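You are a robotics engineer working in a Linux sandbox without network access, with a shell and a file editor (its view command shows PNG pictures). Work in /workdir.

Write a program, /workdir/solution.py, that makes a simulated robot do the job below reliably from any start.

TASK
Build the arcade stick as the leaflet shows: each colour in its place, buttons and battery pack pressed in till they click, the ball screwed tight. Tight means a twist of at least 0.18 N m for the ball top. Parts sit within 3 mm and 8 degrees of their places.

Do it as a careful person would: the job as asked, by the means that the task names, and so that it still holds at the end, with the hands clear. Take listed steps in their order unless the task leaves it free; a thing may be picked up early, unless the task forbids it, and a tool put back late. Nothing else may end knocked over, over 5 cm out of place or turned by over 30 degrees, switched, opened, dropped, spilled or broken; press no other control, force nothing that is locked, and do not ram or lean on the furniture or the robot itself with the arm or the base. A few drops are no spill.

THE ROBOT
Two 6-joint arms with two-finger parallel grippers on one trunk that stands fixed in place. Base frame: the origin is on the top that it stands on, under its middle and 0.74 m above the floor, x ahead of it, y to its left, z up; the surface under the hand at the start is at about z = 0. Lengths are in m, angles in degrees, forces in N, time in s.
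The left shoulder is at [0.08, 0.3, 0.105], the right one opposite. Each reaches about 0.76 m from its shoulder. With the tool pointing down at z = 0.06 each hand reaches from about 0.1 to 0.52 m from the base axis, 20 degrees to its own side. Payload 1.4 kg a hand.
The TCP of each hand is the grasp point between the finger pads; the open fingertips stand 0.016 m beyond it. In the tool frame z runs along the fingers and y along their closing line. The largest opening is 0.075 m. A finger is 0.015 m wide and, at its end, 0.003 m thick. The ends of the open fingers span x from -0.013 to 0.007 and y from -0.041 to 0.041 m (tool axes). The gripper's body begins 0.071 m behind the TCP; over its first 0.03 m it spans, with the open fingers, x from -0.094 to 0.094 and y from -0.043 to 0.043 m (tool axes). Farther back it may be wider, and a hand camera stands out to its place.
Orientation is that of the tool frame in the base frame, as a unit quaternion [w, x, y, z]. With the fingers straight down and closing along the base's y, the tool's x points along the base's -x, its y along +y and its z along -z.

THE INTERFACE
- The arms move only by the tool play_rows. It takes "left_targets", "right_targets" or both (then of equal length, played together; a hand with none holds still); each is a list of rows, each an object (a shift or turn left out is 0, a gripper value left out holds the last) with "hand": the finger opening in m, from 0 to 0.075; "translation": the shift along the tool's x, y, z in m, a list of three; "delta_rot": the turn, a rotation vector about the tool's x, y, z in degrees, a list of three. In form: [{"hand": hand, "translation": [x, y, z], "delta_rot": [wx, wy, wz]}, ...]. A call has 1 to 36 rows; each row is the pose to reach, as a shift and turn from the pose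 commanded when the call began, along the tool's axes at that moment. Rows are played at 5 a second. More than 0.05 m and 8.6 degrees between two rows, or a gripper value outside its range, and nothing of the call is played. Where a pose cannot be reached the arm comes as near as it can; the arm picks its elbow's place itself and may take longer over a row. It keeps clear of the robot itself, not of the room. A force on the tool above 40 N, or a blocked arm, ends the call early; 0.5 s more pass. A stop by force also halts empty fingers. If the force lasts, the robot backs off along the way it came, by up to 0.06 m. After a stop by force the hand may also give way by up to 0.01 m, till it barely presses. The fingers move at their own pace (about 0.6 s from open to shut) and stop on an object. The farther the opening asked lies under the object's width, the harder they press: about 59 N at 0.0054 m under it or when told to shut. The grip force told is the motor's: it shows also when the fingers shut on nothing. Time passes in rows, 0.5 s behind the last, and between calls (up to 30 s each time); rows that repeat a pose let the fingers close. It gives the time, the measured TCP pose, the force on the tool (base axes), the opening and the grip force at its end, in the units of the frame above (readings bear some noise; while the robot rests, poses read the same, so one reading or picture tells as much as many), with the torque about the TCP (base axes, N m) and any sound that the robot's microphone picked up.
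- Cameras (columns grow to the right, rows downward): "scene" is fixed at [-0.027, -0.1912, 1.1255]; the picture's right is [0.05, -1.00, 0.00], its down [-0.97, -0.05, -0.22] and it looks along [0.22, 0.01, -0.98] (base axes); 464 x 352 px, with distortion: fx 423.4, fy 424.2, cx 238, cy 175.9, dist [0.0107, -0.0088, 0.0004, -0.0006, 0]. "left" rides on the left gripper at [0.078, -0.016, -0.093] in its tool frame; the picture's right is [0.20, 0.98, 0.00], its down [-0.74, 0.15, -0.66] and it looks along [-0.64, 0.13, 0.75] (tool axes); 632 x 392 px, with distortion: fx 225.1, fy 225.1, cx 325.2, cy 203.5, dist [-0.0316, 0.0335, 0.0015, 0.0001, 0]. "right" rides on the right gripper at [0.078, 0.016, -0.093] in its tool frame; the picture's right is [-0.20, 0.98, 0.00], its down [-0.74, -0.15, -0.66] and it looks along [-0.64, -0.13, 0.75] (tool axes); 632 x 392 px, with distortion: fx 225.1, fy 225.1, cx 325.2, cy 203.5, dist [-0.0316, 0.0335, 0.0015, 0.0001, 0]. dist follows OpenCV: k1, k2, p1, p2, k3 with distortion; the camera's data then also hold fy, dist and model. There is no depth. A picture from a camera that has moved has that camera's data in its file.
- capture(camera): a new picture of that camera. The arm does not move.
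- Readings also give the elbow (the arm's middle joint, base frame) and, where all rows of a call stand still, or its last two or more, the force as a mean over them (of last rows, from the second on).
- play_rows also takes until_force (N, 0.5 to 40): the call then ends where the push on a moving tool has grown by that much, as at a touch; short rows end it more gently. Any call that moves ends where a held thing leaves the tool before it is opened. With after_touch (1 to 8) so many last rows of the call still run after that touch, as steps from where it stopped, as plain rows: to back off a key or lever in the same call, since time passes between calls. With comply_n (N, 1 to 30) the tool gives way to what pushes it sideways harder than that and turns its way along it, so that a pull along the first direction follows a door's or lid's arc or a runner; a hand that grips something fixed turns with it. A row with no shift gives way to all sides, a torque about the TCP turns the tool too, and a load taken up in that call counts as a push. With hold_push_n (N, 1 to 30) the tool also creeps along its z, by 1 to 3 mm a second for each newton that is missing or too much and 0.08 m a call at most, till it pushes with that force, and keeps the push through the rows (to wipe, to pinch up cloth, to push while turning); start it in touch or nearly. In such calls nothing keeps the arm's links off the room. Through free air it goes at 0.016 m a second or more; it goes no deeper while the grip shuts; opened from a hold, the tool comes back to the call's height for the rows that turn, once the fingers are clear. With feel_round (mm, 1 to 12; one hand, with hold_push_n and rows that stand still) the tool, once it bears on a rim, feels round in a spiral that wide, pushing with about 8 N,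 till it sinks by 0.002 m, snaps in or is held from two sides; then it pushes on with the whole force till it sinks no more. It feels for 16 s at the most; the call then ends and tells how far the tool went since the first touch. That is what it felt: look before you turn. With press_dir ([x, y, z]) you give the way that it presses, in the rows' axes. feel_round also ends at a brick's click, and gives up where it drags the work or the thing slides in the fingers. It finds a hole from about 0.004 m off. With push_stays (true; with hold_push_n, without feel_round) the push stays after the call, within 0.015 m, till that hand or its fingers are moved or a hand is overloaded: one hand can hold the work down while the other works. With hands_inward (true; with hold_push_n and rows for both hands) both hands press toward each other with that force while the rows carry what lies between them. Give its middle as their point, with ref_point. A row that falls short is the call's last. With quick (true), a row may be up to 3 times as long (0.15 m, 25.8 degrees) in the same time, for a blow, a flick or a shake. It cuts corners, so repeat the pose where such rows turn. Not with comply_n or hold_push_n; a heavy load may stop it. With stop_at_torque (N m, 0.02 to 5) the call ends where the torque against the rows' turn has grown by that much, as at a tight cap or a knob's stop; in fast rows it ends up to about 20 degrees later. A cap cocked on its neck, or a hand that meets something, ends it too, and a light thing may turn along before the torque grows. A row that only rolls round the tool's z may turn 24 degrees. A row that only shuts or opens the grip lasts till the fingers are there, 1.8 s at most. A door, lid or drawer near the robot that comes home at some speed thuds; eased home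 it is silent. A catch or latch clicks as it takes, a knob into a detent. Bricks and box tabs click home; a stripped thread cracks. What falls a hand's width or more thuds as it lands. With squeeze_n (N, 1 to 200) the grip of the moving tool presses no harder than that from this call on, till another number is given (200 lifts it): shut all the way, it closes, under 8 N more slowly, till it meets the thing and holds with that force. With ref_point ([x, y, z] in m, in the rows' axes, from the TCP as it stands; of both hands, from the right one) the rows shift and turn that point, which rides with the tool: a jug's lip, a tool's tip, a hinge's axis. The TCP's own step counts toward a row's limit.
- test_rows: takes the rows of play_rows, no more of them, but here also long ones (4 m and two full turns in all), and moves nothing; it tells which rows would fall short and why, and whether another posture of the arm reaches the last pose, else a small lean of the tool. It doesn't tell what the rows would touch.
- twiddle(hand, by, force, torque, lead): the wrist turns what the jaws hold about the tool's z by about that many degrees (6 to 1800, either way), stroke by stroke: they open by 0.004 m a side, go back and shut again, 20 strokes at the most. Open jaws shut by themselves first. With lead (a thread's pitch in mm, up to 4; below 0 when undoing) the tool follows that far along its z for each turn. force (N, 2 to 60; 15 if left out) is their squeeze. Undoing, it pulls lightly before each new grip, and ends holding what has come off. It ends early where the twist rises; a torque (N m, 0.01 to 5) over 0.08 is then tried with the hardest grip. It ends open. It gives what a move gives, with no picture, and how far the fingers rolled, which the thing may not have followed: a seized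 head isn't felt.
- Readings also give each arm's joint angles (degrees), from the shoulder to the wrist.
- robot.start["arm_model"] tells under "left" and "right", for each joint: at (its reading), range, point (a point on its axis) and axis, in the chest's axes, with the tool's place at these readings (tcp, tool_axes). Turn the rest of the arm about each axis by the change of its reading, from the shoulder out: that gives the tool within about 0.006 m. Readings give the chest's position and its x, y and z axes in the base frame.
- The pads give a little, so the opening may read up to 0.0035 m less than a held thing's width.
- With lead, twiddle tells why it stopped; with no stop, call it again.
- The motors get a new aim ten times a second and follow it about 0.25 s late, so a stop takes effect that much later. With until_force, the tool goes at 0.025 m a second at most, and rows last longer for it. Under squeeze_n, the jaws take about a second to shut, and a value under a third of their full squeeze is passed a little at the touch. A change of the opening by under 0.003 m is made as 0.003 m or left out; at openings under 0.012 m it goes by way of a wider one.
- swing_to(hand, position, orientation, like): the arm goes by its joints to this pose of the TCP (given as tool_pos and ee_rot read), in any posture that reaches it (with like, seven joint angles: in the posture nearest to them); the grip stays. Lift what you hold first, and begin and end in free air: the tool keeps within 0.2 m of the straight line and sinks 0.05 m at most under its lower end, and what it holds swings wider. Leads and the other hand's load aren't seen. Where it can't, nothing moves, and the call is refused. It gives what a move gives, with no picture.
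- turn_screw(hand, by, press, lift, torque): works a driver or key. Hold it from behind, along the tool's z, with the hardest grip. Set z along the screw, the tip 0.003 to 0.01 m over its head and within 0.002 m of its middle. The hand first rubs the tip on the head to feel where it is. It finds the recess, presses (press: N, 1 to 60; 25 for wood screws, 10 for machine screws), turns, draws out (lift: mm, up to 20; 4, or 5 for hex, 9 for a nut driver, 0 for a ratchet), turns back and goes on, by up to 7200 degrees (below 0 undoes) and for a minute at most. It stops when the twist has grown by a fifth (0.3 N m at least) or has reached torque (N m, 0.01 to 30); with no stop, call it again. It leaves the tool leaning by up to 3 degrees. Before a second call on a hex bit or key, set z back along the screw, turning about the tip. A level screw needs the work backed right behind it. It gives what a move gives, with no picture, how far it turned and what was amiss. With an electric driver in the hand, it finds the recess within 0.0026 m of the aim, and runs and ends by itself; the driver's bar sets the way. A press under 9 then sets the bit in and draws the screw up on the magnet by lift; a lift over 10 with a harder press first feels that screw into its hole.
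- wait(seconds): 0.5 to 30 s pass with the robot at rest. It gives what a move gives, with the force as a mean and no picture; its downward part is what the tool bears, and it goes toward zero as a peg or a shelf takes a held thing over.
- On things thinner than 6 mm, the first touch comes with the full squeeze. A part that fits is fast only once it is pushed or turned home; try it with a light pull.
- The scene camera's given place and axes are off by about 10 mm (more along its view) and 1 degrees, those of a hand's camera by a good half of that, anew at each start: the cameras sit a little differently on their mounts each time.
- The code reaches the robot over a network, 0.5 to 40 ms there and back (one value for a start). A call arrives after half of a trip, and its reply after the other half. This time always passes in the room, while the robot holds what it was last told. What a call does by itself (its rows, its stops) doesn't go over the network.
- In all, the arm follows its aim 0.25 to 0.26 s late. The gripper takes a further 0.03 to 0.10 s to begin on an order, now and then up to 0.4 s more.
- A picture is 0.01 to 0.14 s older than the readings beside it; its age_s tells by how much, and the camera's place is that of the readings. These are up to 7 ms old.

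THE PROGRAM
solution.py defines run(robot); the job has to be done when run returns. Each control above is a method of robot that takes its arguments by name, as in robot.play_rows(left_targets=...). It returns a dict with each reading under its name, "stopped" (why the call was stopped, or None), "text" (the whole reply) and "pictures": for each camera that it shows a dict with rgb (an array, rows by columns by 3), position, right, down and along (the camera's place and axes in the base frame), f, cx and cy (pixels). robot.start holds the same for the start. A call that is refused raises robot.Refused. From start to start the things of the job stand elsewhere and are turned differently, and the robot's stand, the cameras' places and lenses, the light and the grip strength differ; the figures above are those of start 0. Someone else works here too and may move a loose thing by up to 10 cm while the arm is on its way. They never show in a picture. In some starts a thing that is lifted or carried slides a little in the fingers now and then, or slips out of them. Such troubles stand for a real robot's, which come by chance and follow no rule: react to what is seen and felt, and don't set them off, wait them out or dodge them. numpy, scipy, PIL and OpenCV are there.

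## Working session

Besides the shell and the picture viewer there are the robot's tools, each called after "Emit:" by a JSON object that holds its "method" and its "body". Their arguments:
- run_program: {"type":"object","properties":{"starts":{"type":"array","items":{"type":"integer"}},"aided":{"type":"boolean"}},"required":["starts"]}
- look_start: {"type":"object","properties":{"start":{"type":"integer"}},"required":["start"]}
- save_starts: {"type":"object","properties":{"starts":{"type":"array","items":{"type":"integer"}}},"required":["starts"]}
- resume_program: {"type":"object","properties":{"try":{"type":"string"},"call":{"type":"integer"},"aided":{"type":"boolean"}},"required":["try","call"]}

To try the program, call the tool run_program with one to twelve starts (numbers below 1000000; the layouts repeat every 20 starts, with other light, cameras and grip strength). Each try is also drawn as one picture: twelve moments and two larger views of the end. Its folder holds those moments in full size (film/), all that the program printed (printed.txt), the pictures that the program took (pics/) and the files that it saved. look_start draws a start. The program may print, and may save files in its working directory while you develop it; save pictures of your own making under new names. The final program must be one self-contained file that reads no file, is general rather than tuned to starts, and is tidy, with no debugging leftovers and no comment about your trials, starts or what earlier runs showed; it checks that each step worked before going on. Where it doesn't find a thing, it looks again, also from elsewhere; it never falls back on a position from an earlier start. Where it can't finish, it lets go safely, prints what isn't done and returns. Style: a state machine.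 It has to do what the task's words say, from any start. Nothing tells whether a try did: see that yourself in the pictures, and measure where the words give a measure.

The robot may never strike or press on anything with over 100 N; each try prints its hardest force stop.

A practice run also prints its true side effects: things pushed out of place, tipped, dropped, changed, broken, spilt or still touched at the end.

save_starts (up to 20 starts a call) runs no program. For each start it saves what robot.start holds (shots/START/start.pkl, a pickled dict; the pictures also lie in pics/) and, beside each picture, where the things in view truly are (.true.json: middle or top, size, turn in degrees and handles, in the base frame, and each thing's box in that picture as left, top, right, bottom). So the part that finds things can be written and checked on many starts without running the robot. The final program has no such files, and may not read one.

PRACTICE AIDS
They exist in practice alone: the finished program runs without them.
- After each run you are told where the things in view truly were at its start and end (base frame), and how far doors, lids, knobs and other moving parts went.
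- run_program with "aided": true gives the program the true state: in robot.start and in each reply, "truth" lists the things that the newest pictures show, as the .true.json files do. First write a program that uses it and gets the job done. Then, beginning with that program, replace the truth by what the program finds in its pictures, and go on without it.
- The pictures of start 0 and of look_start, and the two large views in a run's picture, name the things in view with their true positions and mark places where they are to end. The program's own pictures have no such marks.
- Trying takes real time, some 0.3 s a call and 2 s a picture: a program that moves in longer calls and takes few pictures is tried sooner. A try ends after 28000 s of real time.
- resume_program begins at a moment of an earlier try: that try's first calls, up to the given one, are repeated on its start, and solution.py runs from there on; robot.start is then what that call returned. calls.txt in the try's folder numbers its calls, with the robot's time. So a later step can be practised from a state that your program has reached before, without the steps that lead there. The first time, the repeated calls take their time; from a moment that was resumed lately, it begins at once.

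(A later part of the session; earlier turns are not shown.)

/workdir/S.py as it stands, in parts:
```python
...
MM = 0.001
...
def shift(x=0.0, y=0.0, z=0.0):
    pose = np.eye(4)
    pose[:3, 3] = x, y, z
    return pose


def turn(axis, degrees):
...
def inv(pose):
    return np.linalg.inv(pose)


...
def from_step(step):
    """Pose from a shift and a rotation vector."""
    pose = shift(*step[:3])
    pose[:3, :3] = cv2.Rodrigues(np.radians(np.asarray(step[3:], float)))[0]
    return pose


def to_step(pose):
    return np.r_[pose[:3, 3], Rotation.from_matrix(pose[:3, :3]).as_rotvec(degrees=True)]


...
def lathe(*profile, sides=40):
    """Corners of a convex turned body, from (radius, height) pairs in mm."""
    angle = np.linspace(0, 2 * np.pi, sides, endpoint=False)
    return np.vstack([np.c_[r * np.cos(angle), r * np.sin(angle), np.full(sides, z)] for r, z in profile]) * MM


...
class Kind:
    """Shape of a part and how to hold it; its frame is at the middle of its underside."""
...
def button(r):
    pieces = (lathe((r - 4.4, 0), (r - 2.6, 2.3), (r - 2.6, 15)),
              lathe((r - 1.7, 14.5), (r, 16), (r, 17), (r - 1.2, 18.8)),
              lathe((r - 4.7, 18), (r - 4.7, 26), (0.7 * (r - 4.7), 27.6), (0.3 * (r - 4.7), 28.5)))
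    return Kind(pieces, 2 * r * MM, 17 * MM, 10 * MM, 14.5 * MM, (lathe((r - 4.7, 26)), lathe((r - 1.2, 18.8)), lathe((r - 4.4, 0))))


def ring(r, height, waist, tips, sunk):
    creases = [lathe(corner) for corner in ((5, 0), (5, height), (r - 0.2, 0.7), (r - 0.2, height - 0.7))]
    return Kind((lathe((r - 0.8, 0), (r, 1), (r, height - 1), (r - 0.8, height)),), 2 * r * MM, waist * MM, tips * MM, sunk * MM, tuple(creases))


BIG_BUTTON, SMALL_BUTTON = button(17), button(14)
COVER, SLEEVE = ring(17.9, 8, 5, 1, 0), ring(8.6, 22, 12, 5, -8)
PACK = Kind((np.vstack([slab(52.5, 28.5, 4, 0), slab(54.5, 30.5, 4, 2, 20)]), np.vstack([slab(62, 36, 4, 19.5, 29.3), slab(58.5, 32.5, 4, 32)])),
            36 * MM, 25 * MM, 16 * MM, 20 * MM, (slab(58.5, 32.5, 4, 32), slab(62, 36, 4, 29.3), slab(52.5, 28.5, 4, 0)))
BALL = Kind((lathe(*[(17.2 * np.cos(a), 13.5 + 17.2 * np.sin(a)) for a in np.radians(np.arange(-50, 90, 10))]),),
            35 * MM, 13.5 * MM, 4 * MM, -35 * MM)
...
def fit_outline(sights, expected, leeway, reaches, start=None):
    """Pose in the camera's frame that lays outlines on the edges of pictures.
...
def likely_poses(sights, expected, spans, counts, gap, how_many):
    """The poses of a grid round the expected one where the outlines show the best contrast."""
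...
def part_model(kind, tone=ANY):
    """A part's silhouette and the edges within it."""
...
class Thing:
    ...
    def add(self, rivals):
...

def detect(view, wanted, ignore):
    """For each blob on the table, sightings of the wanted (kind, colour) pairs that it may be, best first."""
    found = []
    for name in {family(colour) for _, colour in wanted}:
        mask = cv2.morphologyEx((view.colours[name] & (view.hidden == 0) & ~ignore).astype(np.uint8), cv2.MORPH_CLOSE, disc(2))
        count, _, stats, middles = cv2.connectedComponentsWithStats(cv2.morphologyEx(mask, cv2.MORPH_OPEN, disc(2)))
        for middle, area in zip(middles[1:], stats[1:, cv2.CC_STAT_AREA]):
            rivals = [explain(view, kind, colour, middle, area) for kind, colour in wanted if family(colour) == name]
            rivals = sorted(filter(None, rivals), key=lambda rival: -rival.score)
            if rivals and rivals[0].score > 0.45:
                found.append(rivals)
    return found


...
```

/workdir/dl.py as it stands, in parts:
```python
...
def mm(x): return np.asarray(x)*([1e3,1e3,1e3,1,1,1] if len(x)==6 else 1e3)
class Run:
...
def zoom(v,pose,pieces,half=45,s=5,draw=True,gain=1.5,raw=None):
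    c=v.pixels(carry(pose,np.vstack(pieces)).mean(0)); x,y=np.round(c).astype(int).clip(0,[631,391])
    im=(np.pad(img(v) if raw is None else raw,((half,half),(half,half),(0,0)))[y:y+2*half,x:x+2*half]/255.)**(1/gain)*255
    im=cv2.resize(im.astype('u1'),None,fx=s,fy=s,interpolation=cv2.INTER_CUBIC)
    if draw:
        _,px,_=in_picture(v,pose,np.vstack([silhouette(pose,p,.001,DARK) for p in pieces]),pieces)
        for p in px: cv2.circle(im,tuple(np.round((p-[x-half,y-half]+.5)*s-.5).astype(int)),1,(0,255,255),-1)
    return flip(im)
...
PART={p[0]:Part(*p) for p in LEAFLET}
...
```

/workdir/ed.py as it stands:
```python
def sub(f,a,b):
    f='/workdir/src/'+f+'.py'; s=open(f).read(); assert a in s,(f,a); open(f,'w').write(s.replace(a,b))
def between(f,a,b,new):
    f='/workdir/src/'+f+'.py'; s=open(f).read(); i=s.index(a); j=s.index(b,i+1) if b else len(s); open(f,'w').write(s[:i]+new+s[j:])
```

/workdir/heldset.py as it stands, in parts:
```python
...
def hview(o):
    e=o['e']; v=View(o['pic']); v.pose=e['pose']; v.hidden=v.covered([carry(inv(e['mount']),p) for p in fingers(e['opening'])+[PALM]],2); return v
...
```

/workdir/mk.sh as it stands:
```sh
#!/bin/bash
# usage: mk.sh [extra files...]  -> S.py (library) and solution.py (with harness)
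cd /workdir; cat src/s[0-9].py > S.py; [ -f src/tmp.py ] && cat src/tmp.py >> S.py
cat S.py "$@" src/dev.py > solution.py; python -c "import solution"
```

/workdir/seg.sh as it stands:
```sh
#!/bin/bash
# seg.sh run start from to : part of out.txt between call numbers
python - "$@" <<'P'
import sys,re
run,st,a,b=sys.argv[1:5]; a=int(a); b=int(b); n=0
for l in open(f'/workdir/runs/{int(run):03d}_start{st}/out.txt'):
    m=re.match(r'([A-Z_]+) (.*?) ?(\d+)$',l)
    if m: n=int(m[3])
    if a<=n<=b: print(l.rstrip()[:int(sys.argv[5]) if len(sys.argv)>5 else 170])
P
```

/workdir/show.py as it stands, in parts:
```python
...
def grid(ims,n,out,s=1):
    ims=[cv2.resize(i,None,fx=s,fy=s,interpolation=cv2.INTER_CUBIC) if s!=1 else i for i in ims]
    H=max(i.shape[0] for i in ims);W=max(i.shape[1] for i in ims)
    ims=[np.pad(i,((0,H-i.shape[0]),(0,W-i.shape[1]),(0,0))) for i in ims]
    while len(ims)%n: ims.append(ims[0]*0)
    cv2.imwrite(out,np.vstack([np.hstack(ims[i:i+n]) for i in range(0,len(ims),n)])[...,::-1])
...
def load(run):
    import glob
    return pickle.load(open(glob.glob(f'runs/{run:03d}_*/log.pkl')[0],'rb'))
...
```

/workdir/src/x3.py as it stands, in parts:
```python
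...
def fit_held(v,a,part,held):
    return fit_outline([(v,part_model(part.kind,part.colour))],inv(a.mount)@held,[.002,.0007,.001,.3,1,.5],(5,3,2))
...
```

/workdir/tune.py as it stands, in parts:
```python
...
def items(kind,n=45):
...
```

```bash
cd /workdir && grep -h "table \|^cal" runs/013_start22/out.txt | tr '\n' ';' | sed 's/   table//g; s/push//g'; echo; for s in 20 21 24 25 27 28 32 34 35; do echo -n "$s: "; grep -h "table " runs/013_start$s/out.txt | awk '{printf "%s ",$2}'; echo; done; ./seg.sh 13 22 380 400 200| grep -v "stops so"; ./seg.sh 13 22 1040 1075 200| grep -v "stops so"
```

```text
cal left 4 [ 9.05  4.41 -3.54] [ 1.25 -0.05  0.4   4.02  1.8   0.52];cal right 4 [-18.54  10.1    1.6 ] [-0.8   0.2  -0.16 -0.52  0.69 -0.57]; 0.6  11.8; 9.3  10.3; 9.4  9.3; 9.1  12.2; 9.2  13.1; 9.3  13.0; 9.7  11.3; 1.6  12.0; 7.0  12.5; 3.2  23.1; 6.4  10.5; 5.7  13.2; 0.5  5.9; 1.4  7.9; -1.1  10.6; -2.0  6.9; -2.6  8.2; -2.6  7.2;
20: 0.5 2.4 2.6 1.2 3.0 1.3 0.2 2.7 0.4 1.1 0.6 -0.9 -0.1 
21: 2.7 5.2 4.1 2.6 4.9 4.4 1.7 1.6 1.8 3.5 3.1 2.4 3.6 3.8 3.6 2.5 
24: 1.3 3.4 1.8 2.7 2.0 2.1 2.3 1.6 1.0 1.1 3.1 3.1 
25: 0.7 3.2 2.0 1.5 3.5 -1.0 0.0 0.6 3.2 0.4 -0.5 1.7 -1.2 -0.3 -0.9 
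27: 0.5 3.6 1.0 3.9 2.4 3.4 2.6 1.7 -0.2 0.9 -0.1 1.7 1.2 1.8 
28: 2.1 3.1 3.9 2.7 5.2 1.8 1.0 4.5 1.7 0.2 0.3 -1.6 -1.6 -0.9 -0.9 
32: 2.1 4.3 2.7 3.1 3.8 44.8 43.0 43.8 43.4 3.5 2.4 3.8 2.5 1.5 1.3 2.0 2.0 2.7 
34: 2.5 5.6 2.1 4.5 3.8 4.7 4.0 2.0 3.1 0.9 4.1 3.5 5.2 3.2 
35: 1.1 6.2 2.4 5.4 3.3 5.5 4.5 2.5 1.9 3.3 1.3 3.4 5.8 4.9 
ALIGN  381
   held [ 0.55 -0.24  0.05  0.01  0.21  0.01] 16 0.36
   case [-1.28 -0.97  0.04  0.1   0.03  0.12] 193 0.75 [0.13 0.13 0.15]
   align [ 0.14 -1.25  1.99 -0.07  0.02 -0.1 ] 390
INSERT  390
   insert gap 5.8 push 15.1 [-15.33  -5.71  -3.79   0.85  -2.9    0.03]
   insert gap 5.4 push 11.9 [-18.67  -7.02  -1.29   0.85  -4.28  -0.72]
   insert gap 6.1 push 11.4 [-21.99  -7.93  -0.06   0.54  -5.46  -1.22]
!! FAILED it does not go in
ALIGN  395
   held [ 0.87 -0.57  0.14  0.01  0.28  0.01] 14 0.31
   case [ 0.01 -0.32  0.14 -0.12 -0.09  0.12] 187 0.73 [0.14 0.13 0.15]
   align [-0.5  -1.32  1.02  0.09 -0.15  0.17] 404
APPROACH  1041
   locate [0.98 0.21 0.13] [105, 32, 23] [-0.49  2.92 -0.01]
STRADDLE  1044
   locate [0.9  0.1  0.87] [96, 11, 93] [-0.43 -0.12 -0.02]
   table -2.6 push 8.2
TAKE  1047
   locate [0.94 0.18 0.43] [101, 19, 46] [ 2.38 -1.41  0.  ]
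   take [ 2.2   0.2  -1.56 -0.05  0.19 -0.12] opening 16.1
BRING  1052
   held [ 0.23  0.09  0.03 -0.01 -0.03  0.  ] 11 0.31
   case [-0.04 -1.31 -0.97  0.13  0.15 -0.15] 222 0.72 [0.13 0.1  0.16]
ALIGN  1056
   held [ 0.1  -0.18 -0.01  0.02  0.02  0.  ] 7 0.19
   case [0.17 0.66 0.67 0.09 0.02 0.09] 224 0.73 [0.12 0.1  0.15]
   align [-0.02  0.17  0.61 -0.05 -0.08  0.03] 1060
INSERT  1060
   insert gap 0.4 push -0.5 [ -0.67  -1.14 -28.39   0.29   0.     0.17]
   insert gap 20.3 push 16.0 [  0.88  -2.34 -20.33  -2.13   0.25   0.01]
   insert gap 20.4 push 13.4 [  0.79  -1.81 -20.41  -2.11   0.63  -0.22]
   insert gap 20.6 push 14.6 [  0.92  -1.72 -20.66  -1.86   1.06  -0.43]
!! FAILED it does not go in
ALIGN  1066
   held [ 0.52  0.01  0.03 -0.    0.02  0.  ] 7 0.19
   case [-1.7   1.1  -1.19 -0.32 -0.05  0.17] 218 0.71 [0.12 0.1  0.16]
   align [-0.91 -0.46 -1.83 -0.13  0.1   0.08] 1075
INSERT  1075
   insert gap -0.3 push 0.6 [  0.17  -0.69 -27.68   0.18  -0.2    0.07]
   insert gap 21.6 push 14.9 [ -0.92  -1.21 -21.52  -2.5    0.62  -0.06]
   insert gap 21.5 push 14.7 [ -0.68  -0.96 -21.45  -2.56   0.85  -0.17]
   insert gap 21.5 push 15.5 [ -0.91  -0.84 -21.49  -2.29   1.17  -0.26]
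!! FAILED it does not go in
```

```bash
cd /workdir && cat > ins.py <<'E'
import sys,glob,re
run=int(sys.argv[1]); pat=sys.argv[2]
for d in sorted(glob.glob(f'runs/{run:03d}_start*'),key=lambda d:int(d.split('start')[-1])):
    part='';o=[];first=False
    for l in open(d+'/out.txt'):
        m=re.match(r'([A-Z_]+) (.*?) ?(\d+)$',l)
        if m:
            first=True
            if m[1]=='THINK': part=m[2][:3]
        if l.strip().startswith(pat):
            x=[float(a) for a in re.findall(r'-?\d+\.?\d*',l)]
            o.append((f' {part}:' if first else '>')+'%.0f/%.0f(%.0f,%.0f)'%tuple(x[:4])); first=False
    print(d.split('start')[-1],''.join(o))
E
python ins.py 13 insert; echo; python ins.py 13 press | cut -c1-700 | head -4
```

```text
20  red:1/15(6,1) yel:1/13(2,-0) gre:1/13(-3,0) blu:1/11(1,0) ora:1/13(1,1) whi:0/13(1,-0) pur:1/12(1,-0) pin:1/12(1,0) bat:1/11(-1,0) sel:1/10(0,1) dus:-1/-0(1,0)>-0/10(1,0)
21  red:2/11(4,-0) yel:2/10(0,1) gre:1/13(1,1) blu:2/12(1,-1) ora:1/12(1,1) whi:1/11(-1,-0) pin:2/13(2,0) sel:2/11(6,1) sta:2/11(5,0) dus:1/1(-1,0)>0/6(2,0) sle:-0/1(0,0) sle:0/0(0,-0)>6/14(0,-0)>-0/9(3,0) bal:0/11(-0,1)
22  red:2/9(1,0) gre:2/10(2,1) blu:1/10(1,0) ora:2/14(1,1) whi:2/16(0,-0) pur:6/15(-15,-6)>5/12(-19,-7)>6/11(-22,-8) pur:1/17(-4,-0) sel:2/10(1,0) sta:2/11(2,1) dus:-1/0(-1,-0)>0/7(0,-1) sle:0/-0(-1,-1)>20/16(1,-2)>20/13(1,-2)>21/15(1,-2) sle:-0/1(0,-1)>22/15(-1,-1)>22/15(-1,-1)>22/16(-1,-1) sle:-0/0(-1,-0)>21/12(-0,-2)>21/9(0,-1)>21/13(0,-1) sle:-2/1(0,-0)>21/15(-1,-1)>21/13(-1,-1)>21/14(-1,-1) sle:1/1(0,0)>21/16(-1,0)>21/16(-0,0)>21/16(-0,0) sle:-3/1(0,-1)>21/16(-1,-2)>21/15(-1,-1)>21/15(-1,-1) sle:-0/1(-0,0)>1/8(-1,0) bal:0/6(-1,-0)
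24  red:1/11(1,-0) yel:1/11(1,-0) gre:1/13(1,0) blu:1/11(4,-1) ora:1/12(1,0) whi:1/13(0,-0) pur:2/13(-0,-0) pin:1/12(-0,0) sta:16/21(-6,1)>15/20(-6,1)>14/21(-6,0) sta:13/20(-4,2)>13/19(-4,2)>11/17(-4,2) sta:11/18(-4,1)>11/16(-4,2)>9/18(-4,1) sta:9/16(-2,-0)>8/14(-3,-0)>8/14(-3,-1) sta:7/15(-2,-1)>7/13(-2,0)>6/13(-5,-3) dus:0/-0(1,-0)>2/12(1,0) sle:-3/-0(2,-1)>1/12(-0,-1) bal:2/14(-0,0)
25  red:0/10(5,-0) yel:1/12(1,-1) gre:0/14(-1,-0) blu:1/10(0,0) ora:1/12(1,-0) whi:1/12(1,0) pur:1/12(-0,-1) pin:1/12(0,-1) bat:1/12(-1,-1) sel:1/8(1,1) sta:1/10(-0,0) dus:-2/1(0,-1)>0/11(0,-0) sle:0/0(0,-1)>-5/4(1,0) bal:-0/9(-1,-0)
27  red:1/12(-1,1) yel:0/13(0,0) gre:1/10(1,1) blu:1/11(1,-0) ora:1/10(0,0) whi:2/7(-10,1) pur:0/13(-2,0) pin:1/13(-3,0) bat:1/10(0,0) sel:1/10(-1,0) sta:2/8(5,1) dus:0/1(-1,0) dus:-0/1(-0,-0)>0/10(2,2) sle:-1/1(0,-1)>20/26(4,-2)>-3/6(1,0) bal:-2/8(-0,2)
28  red:1/12(2,0) yel:1/11(1,-0) gre:1/12(-1,-0) blu:1/10(1,0) ora:1/14(1,1) whi:1/12(1,-0) pur:1/12(-1,0) pin:1/13(-1,0) bat:3/11(-5,0) sta:1/11(-0,0) dus:-0/1(-6,-0)>1/12(0,-1) sle:0/1(1,-0)>-4/4(-0,0) bal:-2/12(0,-0)
32  red:2/10(0,-0) yel:2/12(1,-0) gre:1/9(-1,-0) blu:2/10(1,0) ora:2/13(1,0) whi:2/12(-3,-0) pur:2/11(0,-0) pin:2/11(1,0) bat:6/15(-5,0)>6/14(-5,0)>5/14(-5,0) bat:5/14(-2,-0)>5/12(-2,-0)>4/13(-1,0) bat:4/13(-2,0)>3/11(-1,0) sel:2/10(1,0) sta:2/10(0,0) dus:-1/1(-0,0) dus:-0/1(1,1)>2/12(2,-0) sle:-2/1(1,0)>-3/9(0,1) bal:0/11(1,1)
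34  red:1/9(1,-0) yel:1/12(0,0) gre:1/14(1,0) blu:1/11(-0,1) ora:1/14(1,0) whi:1/14(-1,-0) pur:1/12(1,-0) pin:0/11(-0,-0) sel:2/6(7,1) sta:1/10(1,1) dus:-0/1(0,-0)>1/8(3,1) sle:-0/1(-5,0) sle:-0/1(-4,1)>-1/8(-1,0) bal:1/10(0,1)
35  red:1/12(1,0) yel:1/12(0,1) gre:1/12(5,0) blu:2/13(1,1) ora:2/14(1,-0) whi:2/14(1,-0) pur:2/14(0,-1) pin:2/13(2,1) sel:2/12(1,1) sta:2/12(0,0) dus:5/8(-1,1)>-4/-0(2,-1)>0/11(3,-0) sle:-0/0(0,-0)>-0/11(2,-1) bal:1/12(1,-0)

20  red:9/23(8,-1)>5/27(11,0) yel:1/8(0,-0)>0/13(0,-1) gre:0/10(0,0)>-1/15(0,1) blu:1/10(1,-1)>-0/16(0,-1) ora:2/11(0,0)>0/20(0,1) whi:-1/10(-0,-0) pur:1/11(1,-1)>-0/18(1,-1) pin:0/10(0,-1) bat:0/10(1,-1)>-1/16(0,-1) sel:1/9(-0,0)>-0/13(-0,0)
21  red:2/11(0,-1)>1/16(-0,-0) yel:2/9(-0,1)>1/15(0,1) gre:1/9(-1,2) blu:2/10(1,0)>0/16(0,-0) ora:2/11(2,0)>0/18(2,0) whi:1/10(1,-0)>-1/17(1,-1) pin:1/10(1,1)>0/16(1,1) sel:2/10(1,1)>0/15(1,1) sta:2/8(1,1)>-0/14(1,1)
22  red:2/10(-0,1)>0/13(-0,1) gre:1/10(2,0)>0/14(2,0) blu:2/10(-0,-0)>0/15(-0,-0) ora:1/12(0,1) whi:1/14(-0,-1) pur:1/10(-3,-3) sel:2/8(1,0)>0/13(1,0) sta:2/7(1,-1)>0/12(1,-2)
24  red:2/9(-1,-0)>0/16(-1,-0) yel:1/9(1,1) gre:2/10(-0,0)>0/15(0,0) blu:2/9(1,-0)>0/15(1,0) ora:1/11(-0,-1) whi:1/10(1,-0)>-0/18(1,0) pur:1/12(0,0) pin:1/10(0,-0)
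```

```bash
cd /workdir && grep -h "turn \|regrip" runs/013_start25/out.txt | awk 'NR%5==1 || /regrip/' | cut -c1-170 | head -42; python - <<'E'
from dl import *
r=Run(13,25)
for e in r.looks[-9:]:
    print(e['n'],[(t['name'][:5],t['centre'],t['yaw']) for t in e['truth'] if t['name'] in('ball top','arcade stick case')])
print([t for t in e['truth'] if t['name'] in('ball top','arcade stick case')])
E
```

```text
   turn 15 lag -0.2 z 83.0 T 0.04 F [2.0, 2.2, 6.8] [('arcad', [0.232, -0.313, 0.044], -87.0, 0), ('ball ', [0.205, -0.22, 0.097], -146.0, 0)]
   turn 90 lag 0.3 z 82.1 T 0.03 F [1.1, -0.6, 7.7] [('arcad', [0.232, -0.313, 0.044], -87.0, 0), ('ball ', [0.205, -0.22, 0.096], 139.0, 0)]
   regrip 0.0325 [('ball ', [0.205, -0.219, 0.096], 139.0, 0)]
   turn 150 lag 0.5 z 80.4 T 0.02 F [-4.2, 1.1, 7.9] [('arcad', [0.232, -0.313, 0.044], -87.0, 0), ('ball ', [0.205, -0.22, 0.096], 80.0, 0)]
   turn 225 lag -0.2 z 79.7 T 0.07 F [-1.1, 0.0, 9.9] [('arcad', [0.232, -0.313, 0.044], -87.0, 0), ('ball ', [0.205, -0.22, 0.096], 6.0, 0)]
   turn 300 lag -0.2 z 79.8 T 0.07 F [1.3, 0.3, 8.5] [('arcad', [0.232, -0.313, 0.044], -87.0, 0), ('ball ', [0.205, -0.219, 0.096], -68.0, 0)]
   regrip 0.0325 [('ball ', [0.205, -0.22, 0.096], -97.0, 0)]
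   turn 360 lag 0.2 z 78.3 T -0.03 F [-3.7, 1.6, 7.2] [('arcad', [0.232, -0.313, 0.044], -87.0, 0), ('ball ', [0.205, -0.22, 0.096], -126.0, 0)]
   turn 435 lag 0.5 z 77.7 T 0.07 F [-0.4, -1.2, 5.2] [('arcad', [0.232, -0.313, 0.044], -87.0, 0), ('ball ', [0.205, -0.22, 0.096], 160.0, 0)]
   turn 510 lag -0.2 z 77.6 T 0.07 F [2.4, 2.1, 10.9] [('arcad', [0.232, -0.313, 0.044], -87.0, 0), ('ball ', [0.205, -0.22, 0.095], 84.0, 0)]
   regrip 0.0332 [('ball ', [0.205, -0.22, 0.095], 24.0, 0)]
   turn 645 lag 0.0 z 78.2 T 0.1 F [-2.9, -0.6, 6.2] [('arcad', [0.232, -0.313, 0.044], -87.0, 0), ('ball ', [0.205, -0.22, 0.095], -51.0, 0)]
   turn 720 lag -0.1 z 77.8 T 0.05 F [1.5, 1.6, 9.4] [('arcad', [0.232, -0.313, 0.044], -87.0, 0), ('ball ', [0.205, -0.22, 0.095], -126.0, 0)]
   turn 795 lag -0.4 z 78.0 T 0.03 F [2.7, -0.1, 8.6] [('arcad', [0.232, -0.313, 0.044], -87.0, 0), ('ball ', [0.205, -0.22, 0.095], 159.0, 0)]
   regrip 0.0322 [('ball ', [0.205, -0.22, 0.094], 143.0, 0)]
   turn 855 lag -0.6 z 75.9 T 0.03 F [-5.2, -2.0, 6.2] [('arcad', [0.232, -0.313, 0.044], -87.0, 0), ('ball ', [0.205, -0.22, 0.094], 98.0, 0)]
   turn 930 lag 0.1 z 75.3 T 0.04 F [-1.1, -0.5, 7.6] [('arcad', [0.232, -0.313, 0.044], -87.0, 0), ('ball ', [0.205, -0.22, 0.094], 24.0, 0)]
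   turn 1005 lag -0.1 z 75.3 T 0.04 F [2.7, 0.1, 9.0] [('arcad', [0.232, -0.313, 0.044], -87.0, 0), ('ball ', [0.205, -0.22, 0.094], -51.0, 0)]
   regrip 0.0322 [('ball ', [0.205, -0.22, 0.094], -96.0, 0)]
   turn 1065 lag 0.6 z 75.3 T 0.0 F [-1.4, -1.5, 4.0] [('arcad', [0.232, -0.313, 0.044], -87.0, 0), ('ball ', [0.205, -0.22, 0.094], -111.0, 0)]
   turn 1140 lag -0.2 z 74.4 T 0.05 F [-3.4, -1.0, 6.3] [('arcad', [0.232, -0.313, 0.044], -87.0, 0), ('ball ', [0.205, -0.22, 0.094], 175.0, 0)]
   turn 1215 lag -0.3 z 73.8 T 0.06 F [3.1, 2.0, 8.3] [('arcad', [0.232, -0.313, 0.044], -87.0, 0), ('ball ', [0.205, -0.22, 0.093], 100.0, 0)]
   turn 1290 lag 0.4 z 73.4 T 0.04 F [-0.8, -1.5, 9.8] [('arcad', [0.232, -0.313, 0.044], -87.0, 0), ('ball ', [0.205, -0.22, 0.093], 26.0, 0)]
   regrip 0.0329 [('ball ', [0.205, -0.22, 0.093], 27.0, 0)]
   turn 1350 lag 0.2 z 72.4 T 0.06 F [-3.6, 0.9, 6.2] [('arcad', [0.232, -0.313, 0.044], -87.0, 0), ('ball ', [0.205, -0.22, 0.093], -33.0, 0)]
   turn 1425 lag -0.2 z 71.8 T 0.05 F [-1.8, 0.6, 10.0] [('arcad', [0.232, -0.313, 0.044], -87.0, 0), ('ball ', [0.205, -0.22, 0.093], -108.0, 0)]
   turn 1500 lag -0.3 z 72.0 T 0.07 F [1.9, 0.2, 7.7] [('arcad', [0.232, -0.313, 0.044], -87.0, 0), ('ball ', [0.205, -0.22, 0.093], 177.0, 0)]
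   regrip 0.0322 [('ball ', [0.205, -0.22, 0.092], 147.0, 0)]
   turn 1560 lag -0.4 z 71.6 T 0.05 F [-4.8, 0.1, 6.6] [('arcad', [0.232, -0.313, 0.044], -87.0, 0), ('ball ', [0.205, -0.22, 0.092], 116.0, 0)]
   turn 1635 lag 0.3 z 71.3 T 0.04 F [-1.7, -2.6, 6.6] [('arcad', [0.232, -0.313, 0.044], -87.0, 0), ('ball ', [0.205, -0.22, 0.092], 41.0, 0)]
   turn 1710 lag -0.1 z 71.1 T 0.1 F [1.3, 1.1, 8.3] [('arcad', [0.232, -0.313, 0.044], -87.0, 0), ('ball ', [0.205, -0.22, 0.092], -35.0, 0)]
   regrip 0.0319 [('ball ', [0.205, -0.22, 0.092], -95.0, 0)]
599 [('arcad', [0.232, -0.313, 0.044], -87.0), ('ball ', [0.205, -0.219, 0.096], 139.0)]
622 [('arcad', [0.232, -0.313, 0.044], -87.0), ('ball ', [0.205, -0.22, 0.096], -98.0)]
648 [('arcad', [0.232, -0.313, 0.044], -87.0), ('ball ', [0.205, -0.22, 0.095], 24.0)]
671 [('arcad', [0.232, -0.313, 0.044], -87.0), ('ball ', [0.205, -0.22, 0.094], 143.0)]
697 [('arcad', [0.232, -0.313, 0.044], -87.0), ('ball ', [0.205, -0.22, 0.094], -97.0)]
721 [('arcad', [0.232, -0.313, 0.044], -87.0), ('ball ', [0.205, -0.22, 0.093], 27.0)]
750 [('arcad', [0.232, -0.313, 0.044], -87.0), ('ball ', [0.205, -0.22, 0.092], 147.0)]
778 [('arcad', [0.232, -0.313, 0.044], -87.0), ('ball ', [0.205, -0.22, 0.092], -95.0)]
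783 [('arcad', [0.232, -0.313, 0.044], -87.0), ('ball ', [0.205, -0.22, 0.092], -95.0)]
[{'name': 'arcade stick case', 'centre': [0.232, -0.313, 0.044], 'size': [0.3, 0.18, 0.088], 'yaw': -87.0, 'tilt': 0, 'foot_top_z': [0.0, 0.088]}, {'name': 'ball top', 'centre': [0.205, -0.22, 0.092], 'size': [0.035, 0.035, 0.031], 'yaw': -95.0, 'tilt': 0, 'foot_top_z': [0.076, 0.107]}]
```

```bash
cd /workdir && python - <<'E'
from ed import *
sub('s3','''def detect(view, wanted, ignore):''','''def fit_held(view, kind, colour, expected):
    """Pose in the camera's frame of a part between the fingers, which may have slid along them or pivoted."""
    sights, pivot = [(view, part_model(kind))], shift(z=kind.waist)
    firm, loose = [0.004, 0.0005, 0.0006, 0.3, 0.5, 0.3], [0.01, 0.0005, 0.005, 0.3, 0.5, 0.3]
    tries = [(1.0, expected, firm, start) for start in likely_poses(sights, expected, [0.008] + [0] * 5, [11] + [1] * 5, 2, 2)]
    for tilt in (0, -15, 15, -30, 30) if kind is not BALL else (0,):
        pose = expected @ pivot @ turn("y", tilt) @ inv(pivot)
        leeway = loose[:4] + [8 if tilt else 0.5, 0.3]
        tries += [(0.85 if tilt == 0 else 0.75, pose, leeway, start)
                  for start in likely_poses(sights, pose, [0.008, 0, 0.008, 0, 0, 0], [11, 1, 9, 1, 1, 1], 2, 2 if tilt == 0 else 1)]
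    fits = [(trust, fit_outline(sights, pose, leeway, (4, 3, 2), start)) for trust, pose, leeway, start in tries]
    return max(fits, key=lambda pair: pair[0] * pair[1].hits * pair[1].share)[1]


def detect(view, wanted, ignore):''')
E
./mk.sh; cat > hv.py <<'E'
from heldset import *
import collections,time
H=pickle.load(open('held.pkl','rb'))
def one(a):
    i,mode=a; o=H[i]; v=hview(o); p=PART[o['part']]; k=p.kind; rng=np.random.default_rng(i)
    piv=shift(z=k.waist); d=np.array([rng.normal()*1.5,0,rng.normal()*.7,0,0,0.]); 
    if mode==1: d[0]=rng.choice([-5,5])
    if mode==2: d[2]=5
    if mode==3: d[4]=rng.choice([-20,20])
    ex=o['P']@piv@from_step(d*[MM,MM,MM,1,1,1])@inv(piv); t=time.time(); f=fit_held(v,k,p.colour,ex)
    return np.r_[mm(to_step(inv(o['P'])@f.pose)),f.hits,f.share,time.time()-t]
if __name__=='__main__':
    from multiprocessing import Pool
    I=[i for i,o in enumerate(H) if o['tilt']<3]; NAME={BIG_BUTTON:'btn',SMALL_BUTTON:'small',PACK:'pack',COVER:'cover',SLEEVE:'sleeve',BALL:'ball'}
    for mode in map(int,sys.argv[1]):
        R=np.array(Pool(2).map(one,[(i,mode) for i in I]))
        for k,n in NAME.items():
            a=R[[PART[H[i]['part']].kind is k for i in I]]
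            print(mode,'%-6s'%n,len(a),'x mean %.1f rms %.1f max %.1f | z mean %.1f rms %.1f | tilt>6: %d | share'%(a[:,0].mean(),np.sqrt((a[:,0]**2).mean()),abs(a[:,0]).max(),a[:,2].mean(),np.sqrt((a[:,2]**2).mean()),(abs(a[:,4])>6).sum()),np.percentile(a[:,7],[0,10,50]),'t %.2f'%a[:,8].mean())
E
time python hv.py 0123
```

```text
0 btn    150 x mean 0.3 rms 0.9 max 2.6 | z mean 0.0 rms 1.0 | tilt>6: 0 | share [0.69 0.81 0.9 ] t 0.18
0 small  36 x mean 0.3 rms 2.1 max 11.4 | z mean 0.1 rms 1.3 | tilt>6: 2 | share [0.57 0.65 0.76] t 0.17
0 pack   15 x mean -0.7 rms 1.0 max 2.1 | z mean 0.9 rms 1.0 | tilt>6: 0 | share [0.83 0.86 0.89] t 0.17
0 cover  20 x mean -1.5 rms 1.9 max 3.4 | z mean 2.6 rms 2.9 | tilt>6: 0 | share [0.86 0.87 0.95] t 0.14
0 sleeve 20 x mean 0.8 rms 3.9 max 17.0 | z mean 0.6 rms 1.0 | tilt>6: 1 | share [0.68 0.72 0.81] t 0.12
0 ball   18 x mean 0.2 rms 0.8 max 1.5 | z mean 0.4 rms 0.8 | tilt>6: 0 | share [0.71 0.73 0.83] t 0.05
1 btn    150 x mean 0.3 rms 0.9 max 2.8 | z mean 0.1 rms 0.9 | tilt>6: 0 | share [0.65 0.81 0.9 ] t 0.18
1 small  36 x mean 0.2 rms 2.1 max 11.4 | z mean 0.1 rms 1.2 | tilt>6: 1 | share [0.57 0.6  0.76] t 0.17
1 pack   15 x mean -0.8 rms 1.0 max 2.0 | z mean 0.9 rms 1.0 | tilt>6: 0 | share [0.83 0.85 0.88] t 0.16
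1 cover  20 x mean -1.5 rms 1.9 max 3.4 | z mean 2.6 rms 2.9 | tilt>6: 0 | share [0.86 0.87 0.95] t 0.13
1 sleeve 20 x mean -0.1 rms 0.8 max 1.9 | z mean 0.5 rms 0.9 | tilt>6: 0 | share [0.7  0.72 0.8 ] t 0.12
1 ball   18 x mean 0.2 rms 0.8 max 1.4 | z mean 0.4 rms 1.0 | tilt>6: 0 | share [0.71 0.73 0.83] t 0.06
2 btn    150 x mean -0.2 rms 1.5 max 7.8 | z mean 0.6 rms 1.6 | tilt>6: 0 | share [0.6 0.8 0.9] t 0.18
2 small  36 x mean -0.4 rms 3.6 max 15.2 | z mean 0.9 rms 3.9 | tilt>6: 4 | share [0.51 0.63 0.76] t 0.17
2 pack   15 x mean -1.1 rms 1.5 max 3.0 | z mean 1.4 rms 1.5 | tilt>6: 0 | share [0.81 0.83 0.88] t 0.18
2 cover  20 x mean -2.7 rms 2.7 max 3.9 | z mean 4.2 rms 4.2 | tilt>6: 0 | share [0.84 0.87 0.95] t 0.12
2 sleeve 20 x mean 0.4 rms 5.0 max 12.3 | z mean 3.1 rms 3.7 | tilt>6: 0 | share [0.61 0.64 0.77] t 0.12
2 ball   18 x mean 0.1 rms 0.8 max 1.7 | z mean 0.6 rms 1.6 | tilt>6: 0 | share [0.63 0.72 0.83] t 0.06
3 btn    150 x mean 0.2 rms 1.3 max 7.9 | z mean 0.0 rms 1.6 | tilt>6: 6 | share [0.63 0.81 0.91] t 0.15
3 small  36 x mean 1.2 rms 2.8 max 9.7 | z mean -0.4 rms 2.4 | tilt>6: 5 | share [0.43 0.62 0.76] t 0.14
3 pack   15 x mean 0.5 rms 5.7 max 15.9 | z mean 0.4 rms 4.4 | tilt>6: 5 | share [0.52 0.6  0.72] t 0.15
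3 cover  20 x mean -1.4 rms 1.6 max 2.9 | z mean 2.7 rms 2.8 | tilt>6: 0 | share [0.87 0.89 0.96] t 0.10
3 sleeve 20 x mean 0.7 rms 7.6 max 17.0 | z mean 3.3 rms 6.1 | tilt>6: 10 | share [0.46 0.54 0.78] t 0.09
3 ball   18 x mean 1.3 rms 4.7 max 6.4 | z mean 1.2 rms 1.8 | tilt>6: 18 | share [0.66 0.7  0.83] t 0.04
real	1m25.301s
user	2m44.910s
sys	0m0.586s
```

```bash
cd /workdir && cat > t.py <<'E'
from hv import *
I=[i for i,o in enumerate(H) if o['tilt']<3 and PART[o['part']].kind in(SMALL_BUTTON,SLEEVE,COVER)]; ims=[]
for i in I:
    r=one((i,0)); o=H[i]; k=PART[o['part']].kind
    if abs(r[0])>3 or (k is COVER and len(ims)<14 and i%7==0):
        v=hview(o); f0=fit_outline([(v,part_model(k))],o['P'],[.004,.0005,.0006,.3,.5,.3],(4,3,2)); P=o['P']@from_step(r[:6]*[MM,MM,MM,1,1,1])
        print(i,o['st'],o['part'],r.round(1),f0.hits,round(f0.share,2))
        ims+=[zoom(v,o['P'],k.pieces,40,3,gain=2),zoom(v,P,k.pieces,40,3,gain=2)]
grid(ims,6,'v/a.png')
E
python t.py
```

```text
21 20 dust cover [-1.2  0.6  1.6 -0.1 -0.4 -0.  97.   1.   0.1] 97 0.96
46 21 dust cover [-3.4  0.3  3.9 -0.  -0.1 -0.  92.   0.9  0.1] 70 0.65
66 22 select button [-11.4   0.9   6.   -0.   15.1   0.   61.    0.7   0.1] 46 0.55
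70 22 dust cover [ 0.2 -0.3  0.3  0.  -0.3 -0.  98.   1.   0.1] 98 0.97
91 24 dust cover [ -2.6   0.1   4.9   0.   -0.3  -0.  104.    1.    0.1] 66 0.62
119 25 dust cover [-0.5 -0.2  2.1 -0.  -0.5 -0.  96.   1.   0.1] 96 0.97
147 27 dust cover [-0.3  0.5  1.6 -0.  -0.5  0.  93.   0.9  0.1] 90 0.83
201 32 dust cover [-3.4  0.7  4.2  0.  -0.2 -0.  98.   1.   0.1] 72 0.69
204 32 sleeve [ 17.   -0.1   1.9   0.  -38.8   0.   65.    0.9   0.1] 54 0.77
```

View /workdir/v/a.png

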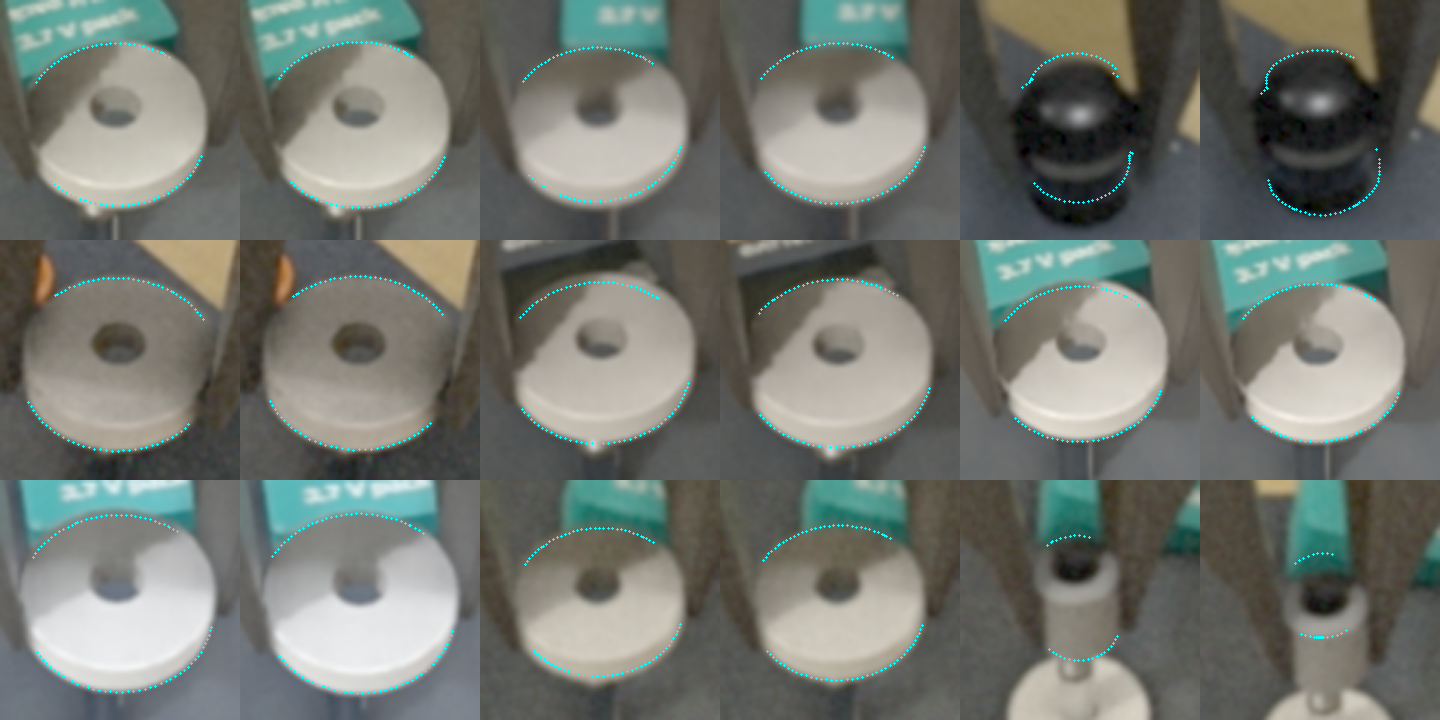

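```bash
cd /workdir && cat > t.py <<'E'
from hv import *
from multiprocessing import Pool
def f(a):
    i,g=a; o=H[i]; k=PART[o['part']].kind; v=hview(o)
    if g!=1:
        raw=(o['pic']['rgb'].astype(np.float32)/v.wood)**g; v.rgb=cv2.GaussianBlur(raw,(0,0),.7)
    f=fit_outline([(v,part_model(k))],o['P'],[.01,.001,.01,.3,.5,.3],(4,3,2,2,2))
    return np.r_[mm(to_step(inv(o['P'])@f.pose))[:3],f.share]
I=[i for i,o in enumerate(H) if o['tilt']<3]; NAME={BIG_BUTTON:'btn',SMALL_BUTTON:'small',PACK:'pack',COVER:'cover',SLEEVE:'sleeve',BALL:'ball'}
for g in (1,1.6,2.2):
    R=np.array(Pool(2).map(f,[(i,g) for i in I]))
    for k,n in NAME.items():
        a=R[[PART[H[i]['part']].kind is k for i in I]]; print(g,'%-6s'%n,a.mean(0),a.std(0))
    for c in ('white','yellow','purple','blue'):
        a=R[[H[i]['part']==c+' button' for i in I]]; print('    ',c,a.mean(0)[[0,2]],end='')
    print()
E
python t.py
```

```text
1 btn    [ 0.19 -0.02  0.16  0.9 ] [1.02 0.57 1.25 0.06]
1 small  [ 1.09 -0.07 -0.96  0.74] [1.1  0.48 1.35 0.09]
1 pack   [-0.95  0.33  1.17  0.88] [0.68 0.52 0.44 0.03]
1 cover  [-2.03  0.26  3.35  0.95] [0.78 0.51 0.9  0.04]
1 sleeve [-0.34  0.11  0.89  0.81] [0.85 0.39 1.16 0.07]
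1 ball   [0.22 0.15 0.33 0.85] [0.58 0.61 1.06 0.07]
     white [-0.34  1.24]     yellow [-0.38  0.76]     purple [0.38 0.07]     blue [ 0.19 -0.03]
1.6 btn    [ 0.33 -0.04  0.1   0.88] [0.91 0.58 0.98 0.07]
1.6 small  [ 0.63  0.01 -0.26  0.64] [1.29 0.48 1.65 0.12]
1.6 pack   [-0.81  0.27  1.16  0.87] [0.7  0.53 0.43 0.02]
1.6 cover  [-1.81  0.23  3.1   0.94] [0.73 0.51 0.83 0.04]
1.6 sleeve [-0.63  0.2   1.3   0.78] [0.96 0.4  1.1  0.07]
1.6 ball   [0.05 0.17 0.67 0.87] [0.65 0.6  1.04 0.07]
     white [0.13 0.84]     yellow [-0.11  0.47]     purple [ 0.51 -0.04]     blue [0.22 0.15]
2.2 btn    [ 0.45 -0.07 -0.    0.84] [0.98 0.59 0.95 0.09]
2.2 small  [0.31 0.06 0.2  0.53] [1.45 0.47 1.79 0.16]
2.2 pack   [-0.69  0.23  1.13  0.87] [0.73 0.53 0.47 0.02]
2.2 cover  [-1.68  0.21  2.97  0.91] [0.71 0.5  0.83 0.05]
2.2 sleeve [-0.86  0.27  1.7   0.75] [1.1  0.45 1.34 0.09]
2.2 ball   [-0.01  0.19  0.86  0.85] [0.73 0.58 1.1  0.06]
     white [0.45 0.56]     yellow [0.11 0.22]     purple [ 0.55 -0.07]     blue [0.35 0.08]
```

```bash
cd /workdir && python - <<'E'
from dl import *
r=Run(13,25); seen=set()
for t in r.truth.values():
    if t['name'] not in seen: seen.add(t['name']); print(t['name'],t['size'],t.get('foot_top_z'))
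E
grep -h "take " runs/013*/out.txt | awk '{print $NF}' | sort -n | uniq -c | awk '{printf "%s:%s ",$2,$1}'
```

```text
arcade stick case [0.3, 0.18, 0.088] [0.0, 0.088]
dust cover [0.036, 0.036, 0.008] [0.046, 0.054]
lever sleeve [0.017, 0.017, 0.022] [0.054, 0.076]
red arcade button [0.034, 0.034, 0.029] [0.031, 0.06]
yellow arcade button [0.034, 0.034, 0.029] [0.031, 0.06]
green arcade button [0.034, 0.034, 0.029] [0.031, 0.06]
blue arcade button [0.034, 0.034, 0.029] [0.031, 0.06]
orange arcade button [0.034, 0.034, 0.029] [0.031, 0.06]
white arcade button [0.034, 0.034, 0.029] [0.031, 0.06]
purple arcade button [0.034, 0.034, 0.029] [0.031, 0.06]
pink arcade button [0.034, 0.034, 0.029] [0.031, 0.06]
small black button [0.028, 0.028, 0.029] [0.0, 0.029]
battery pack [0.062, 0.036, 0.032] [0.026, 0.058]
ball top [0.035, 0.035, 0.031] [0.076, 0.107]
leaflet [0.42, 0.193, 0.265] [0.0, 0.265]
folded white t-shirt [0.189, 0.229, 0.021] [0.018, 0.043]
folded yellow t-shirt [0.189, 0.229, 0.021] [-0.002, 0.022]
0.0:1 it:4 15.9:1 16.0:1 16.1:4 16.2:2 16.4:2 26.7:5 26.8:4 26.9:3 27.0:5 27.1:1 32.4:2 32.5:8 32.6:1 32.7:13 32.8:29 32.9:7 33.0:13 33.1:7 33.4:2 33.5:3 33.8:1 34.5:1 34.6:1 34.8:2 34.9:1 35.0:1 35.1:3 35.2:1 35.6:2 35.7:7 35.9:1 
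```

```bash
cd /workdir && python - <<'E'
from ed import *
between('s2','def ring(','BIG_BUTTON, SMALL','''def ring(r, height, bevel, waist, tips, sunk):
    creases = [lathe(corner) for corner in ((5, 0), (5, height), (r - 0.2, 0.7), (r - 0.2, height - 0.7))]
    body = lathe((r - bevel, 0), (r, bevel), (r, height - bevel), (r - bevel, height))
    return Kind((body,), 2 * r * MM, waist * MM, tips * MM, sunk * MM, tuple(creases))


''')
sub('s2','ring(17.9, 8, 5, 1, 0), ring(8.6, 22, 12, 5, -8)','ring(18, 8, 0.3, 5, 1, 0), ring(8.6, 22, 0.7, 12, 5, -8)')
sub('s2','10 * MM, 14.5 * MM, (lathe','10 * MM, 14.8 * MM, (lathe')
between('s3','def fit_held(','def detect(','''def fit_held(view, kind, expected):
    """Pose in the camera's frame of a part between the fingers, which may have slid along them or pivoted."""
    sights, pivot = [(view, part_model(kind))], shift(z=kind.waist)
    firm, slid, pivoted = ([x, 0.0005, z, 0.3, tilt, 0.3] for x, z, tilt in ((0.004, 0.0005, 0.5), (0.01, 0.005, 0.5), (0.01, 0.005, 8)))
    guesses = [(1.0, expected, firm, 0), (0.75, expected, slid, 0.008)]
    if kind in (BIG_BUTTON, PACK):
        guesses += [(0.65, expected @ pivot @ turn("y", tilt) @ inv(pivot), pivoted, 0.008) for tilt in (-36, -24, -12, 12, 24, 36)]
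    fits = [(trust, fit_outline(sights, pose, leeway, (4, 3, 2), start)) for trust, pose, leeway, drop in guesses
            for start in likely_poses(sights, pose, [0.008, 0, drop, 0, 0, 0], [11, 1, 9 if drop else 1, 1, 1, 1], 2, 2)]
    return max(fits, key=lambda pair: pair[0] * pair[1].hits * pair[1].share)[1]


''')
E
./mk.sh; sed -i 's/fit_held(v,k,p.colour,ex)/fit_held(v,k,ex)/' hv.py; python hv.py 0123
```

```text
0 btn    150 x mean 0.3 rms 0.8 max 2.5 | z mean 0.0 rms 0.8 | tilt>6: 0 | share [0.65 0.77 0.9 ] t 0.34
0 small  36 x mean 0.5 rms 1.0 max 2.4 | z mean -0.1 rms 0.5 | tilt>6: 0 | share [0.52 0.59 0.76] t 0.08
0 pack   15 x mean -0.7 rms 1.0 max 2.1 | z mean 0.8 rms 0.9 | tilt>6: 0 | share [0.83 0.85 0.88] t 0.32
0 cover  20 x mean 0.1 rms 0.6 max 1.5 | z mean 0.3 rms 0.6 | tilt>6: 0 | share [0.78 0.85 0.93] t 0.06
0 sleeve 20 x mean 0.1 rms 0.9 max 2.1 | z mean 0.2 rms 0.5 | tilt>6: 0 | share [0.63 0.67 0.79] t 0.06
0 ball   18 x mean 0.2 rms 0.8 max 1.6 | z mean 0.4 rms 0.8 | tilt>6: 0 | share [0.65 0.73 0.82] t 0.06
1 btn    150 x mean 0.3 rms 0.8 max 2.7 | z mean 0.1 rms 0.8 | tilt>6: 0 | share [0.65 0.77 0.9 ] t 0.32
1 small  36 x mean 0.5 rms 0.9 max 2.5 | z mean -0.1 rms 0.7 | tilt>6: 0 | share [0.57 0.59 0.75] t 0.07
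1 pack   15 x mean -0.7 rms 1.0 max 2.0 | z mean 0.8 rms 0.9 | tilt>6: 0 | share [0.83 0.85 0.88] t 0.28
1 cover  20 x mean -0.0 rms 0.7 max 1.9 | z mean 0.4 rms 0.8 | tilt>6: 0 | share [0.78 0.85 0.94] t 0.06
1 sleeve 20 x mean 0.1 rms 0.8 max 2.0 | z mean 0.2 rms 0.5 | tilt>6: 0 | share [0.64 0.67 0.79] t 0.05
1 ball   18 x mean 0.2 rms 0.8 max 1.4 | z mean 0.4 rms 1.0 | tilt>6: 0 | share [0.66 0.73 0.84] t 0.05
2 btn    150 x mean -0.1 rms 1.2 max 3.7 | z mean 0.5 rms 1.6 | tilt>6: 0 | share [0.69 0.8  0.9 ] t 0.33
2 small  36 x mean 0.1 rms 1.8 max 4.0 | z mean 0.6 rms 2.6 | tilt>6: 0 | share [0.5  0.58 0.76] t 0.08
2 pack   15 x mean -1.0 rms 1.4 max 3.3 | z mean 1.3 rms 1.4 | tilt>6: 0 | share [0.79 0.86 0.88] t 0.32
2 cover  20 x mean -1.1 rms 1.6 max 3.6 | z mean 2.0 rms 2.6 | tilt>6: 0 | share [0.82 0.87 0.94] t 0.06
2 sleeve 20 x mean -0.2 rms 4.2 max 12.2 | z mean 3.0 rms 3.7 | tilt>6: 0 | share [0.57 0.6  0.73] t 0.05
2 ball   18 x mean -0.2 rms 1.3 max 3.6 | z mean 1.1 rms 2.3 | tilt>6: 0 | share [0.63 0.67 0.82] t 0.06
3 btn    150 x mean 0.1 rms 1.2 max 7.9 | z mean 0.1 rms 1.5 | tilt>6: 6 | share [0.63 0.83 0.92] t 0.34
3 small  36 x mean 3.6 rms 7.6 max 12.2 | z mean -0.7 rms 3.6 | tilt>6: 36 | share [0.32 0.43 0.52] t 0.08
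3 pack   15 x mean -2.3 rms 7.5 max 23.1 | z mean 4.4 rms 7.2 | tilt>6: 5 | share [0.58 0.62 0.86] t 0.32
3 cover  20 x mean 0.5 rms 3.1 max 8.1 | z mean -1.5 rms 5.4 | tilt>6: 20 | share [0.43 0.45 0.52] t 0.05
3 sleeve 20 x mean -0.7 rms 7.6 max 14.0 | z mean 1.5 rms 3.7 | tilt>6: 20 | share [0.38 0.47 0.52] t 0.05
3 ball   18 x mean 1.2 rms 4.8 max 6.4 | z mean 1.3 rms 1.9 | tilt>6: 18 | share [0.66 0.7  0.83] t 0.05
```

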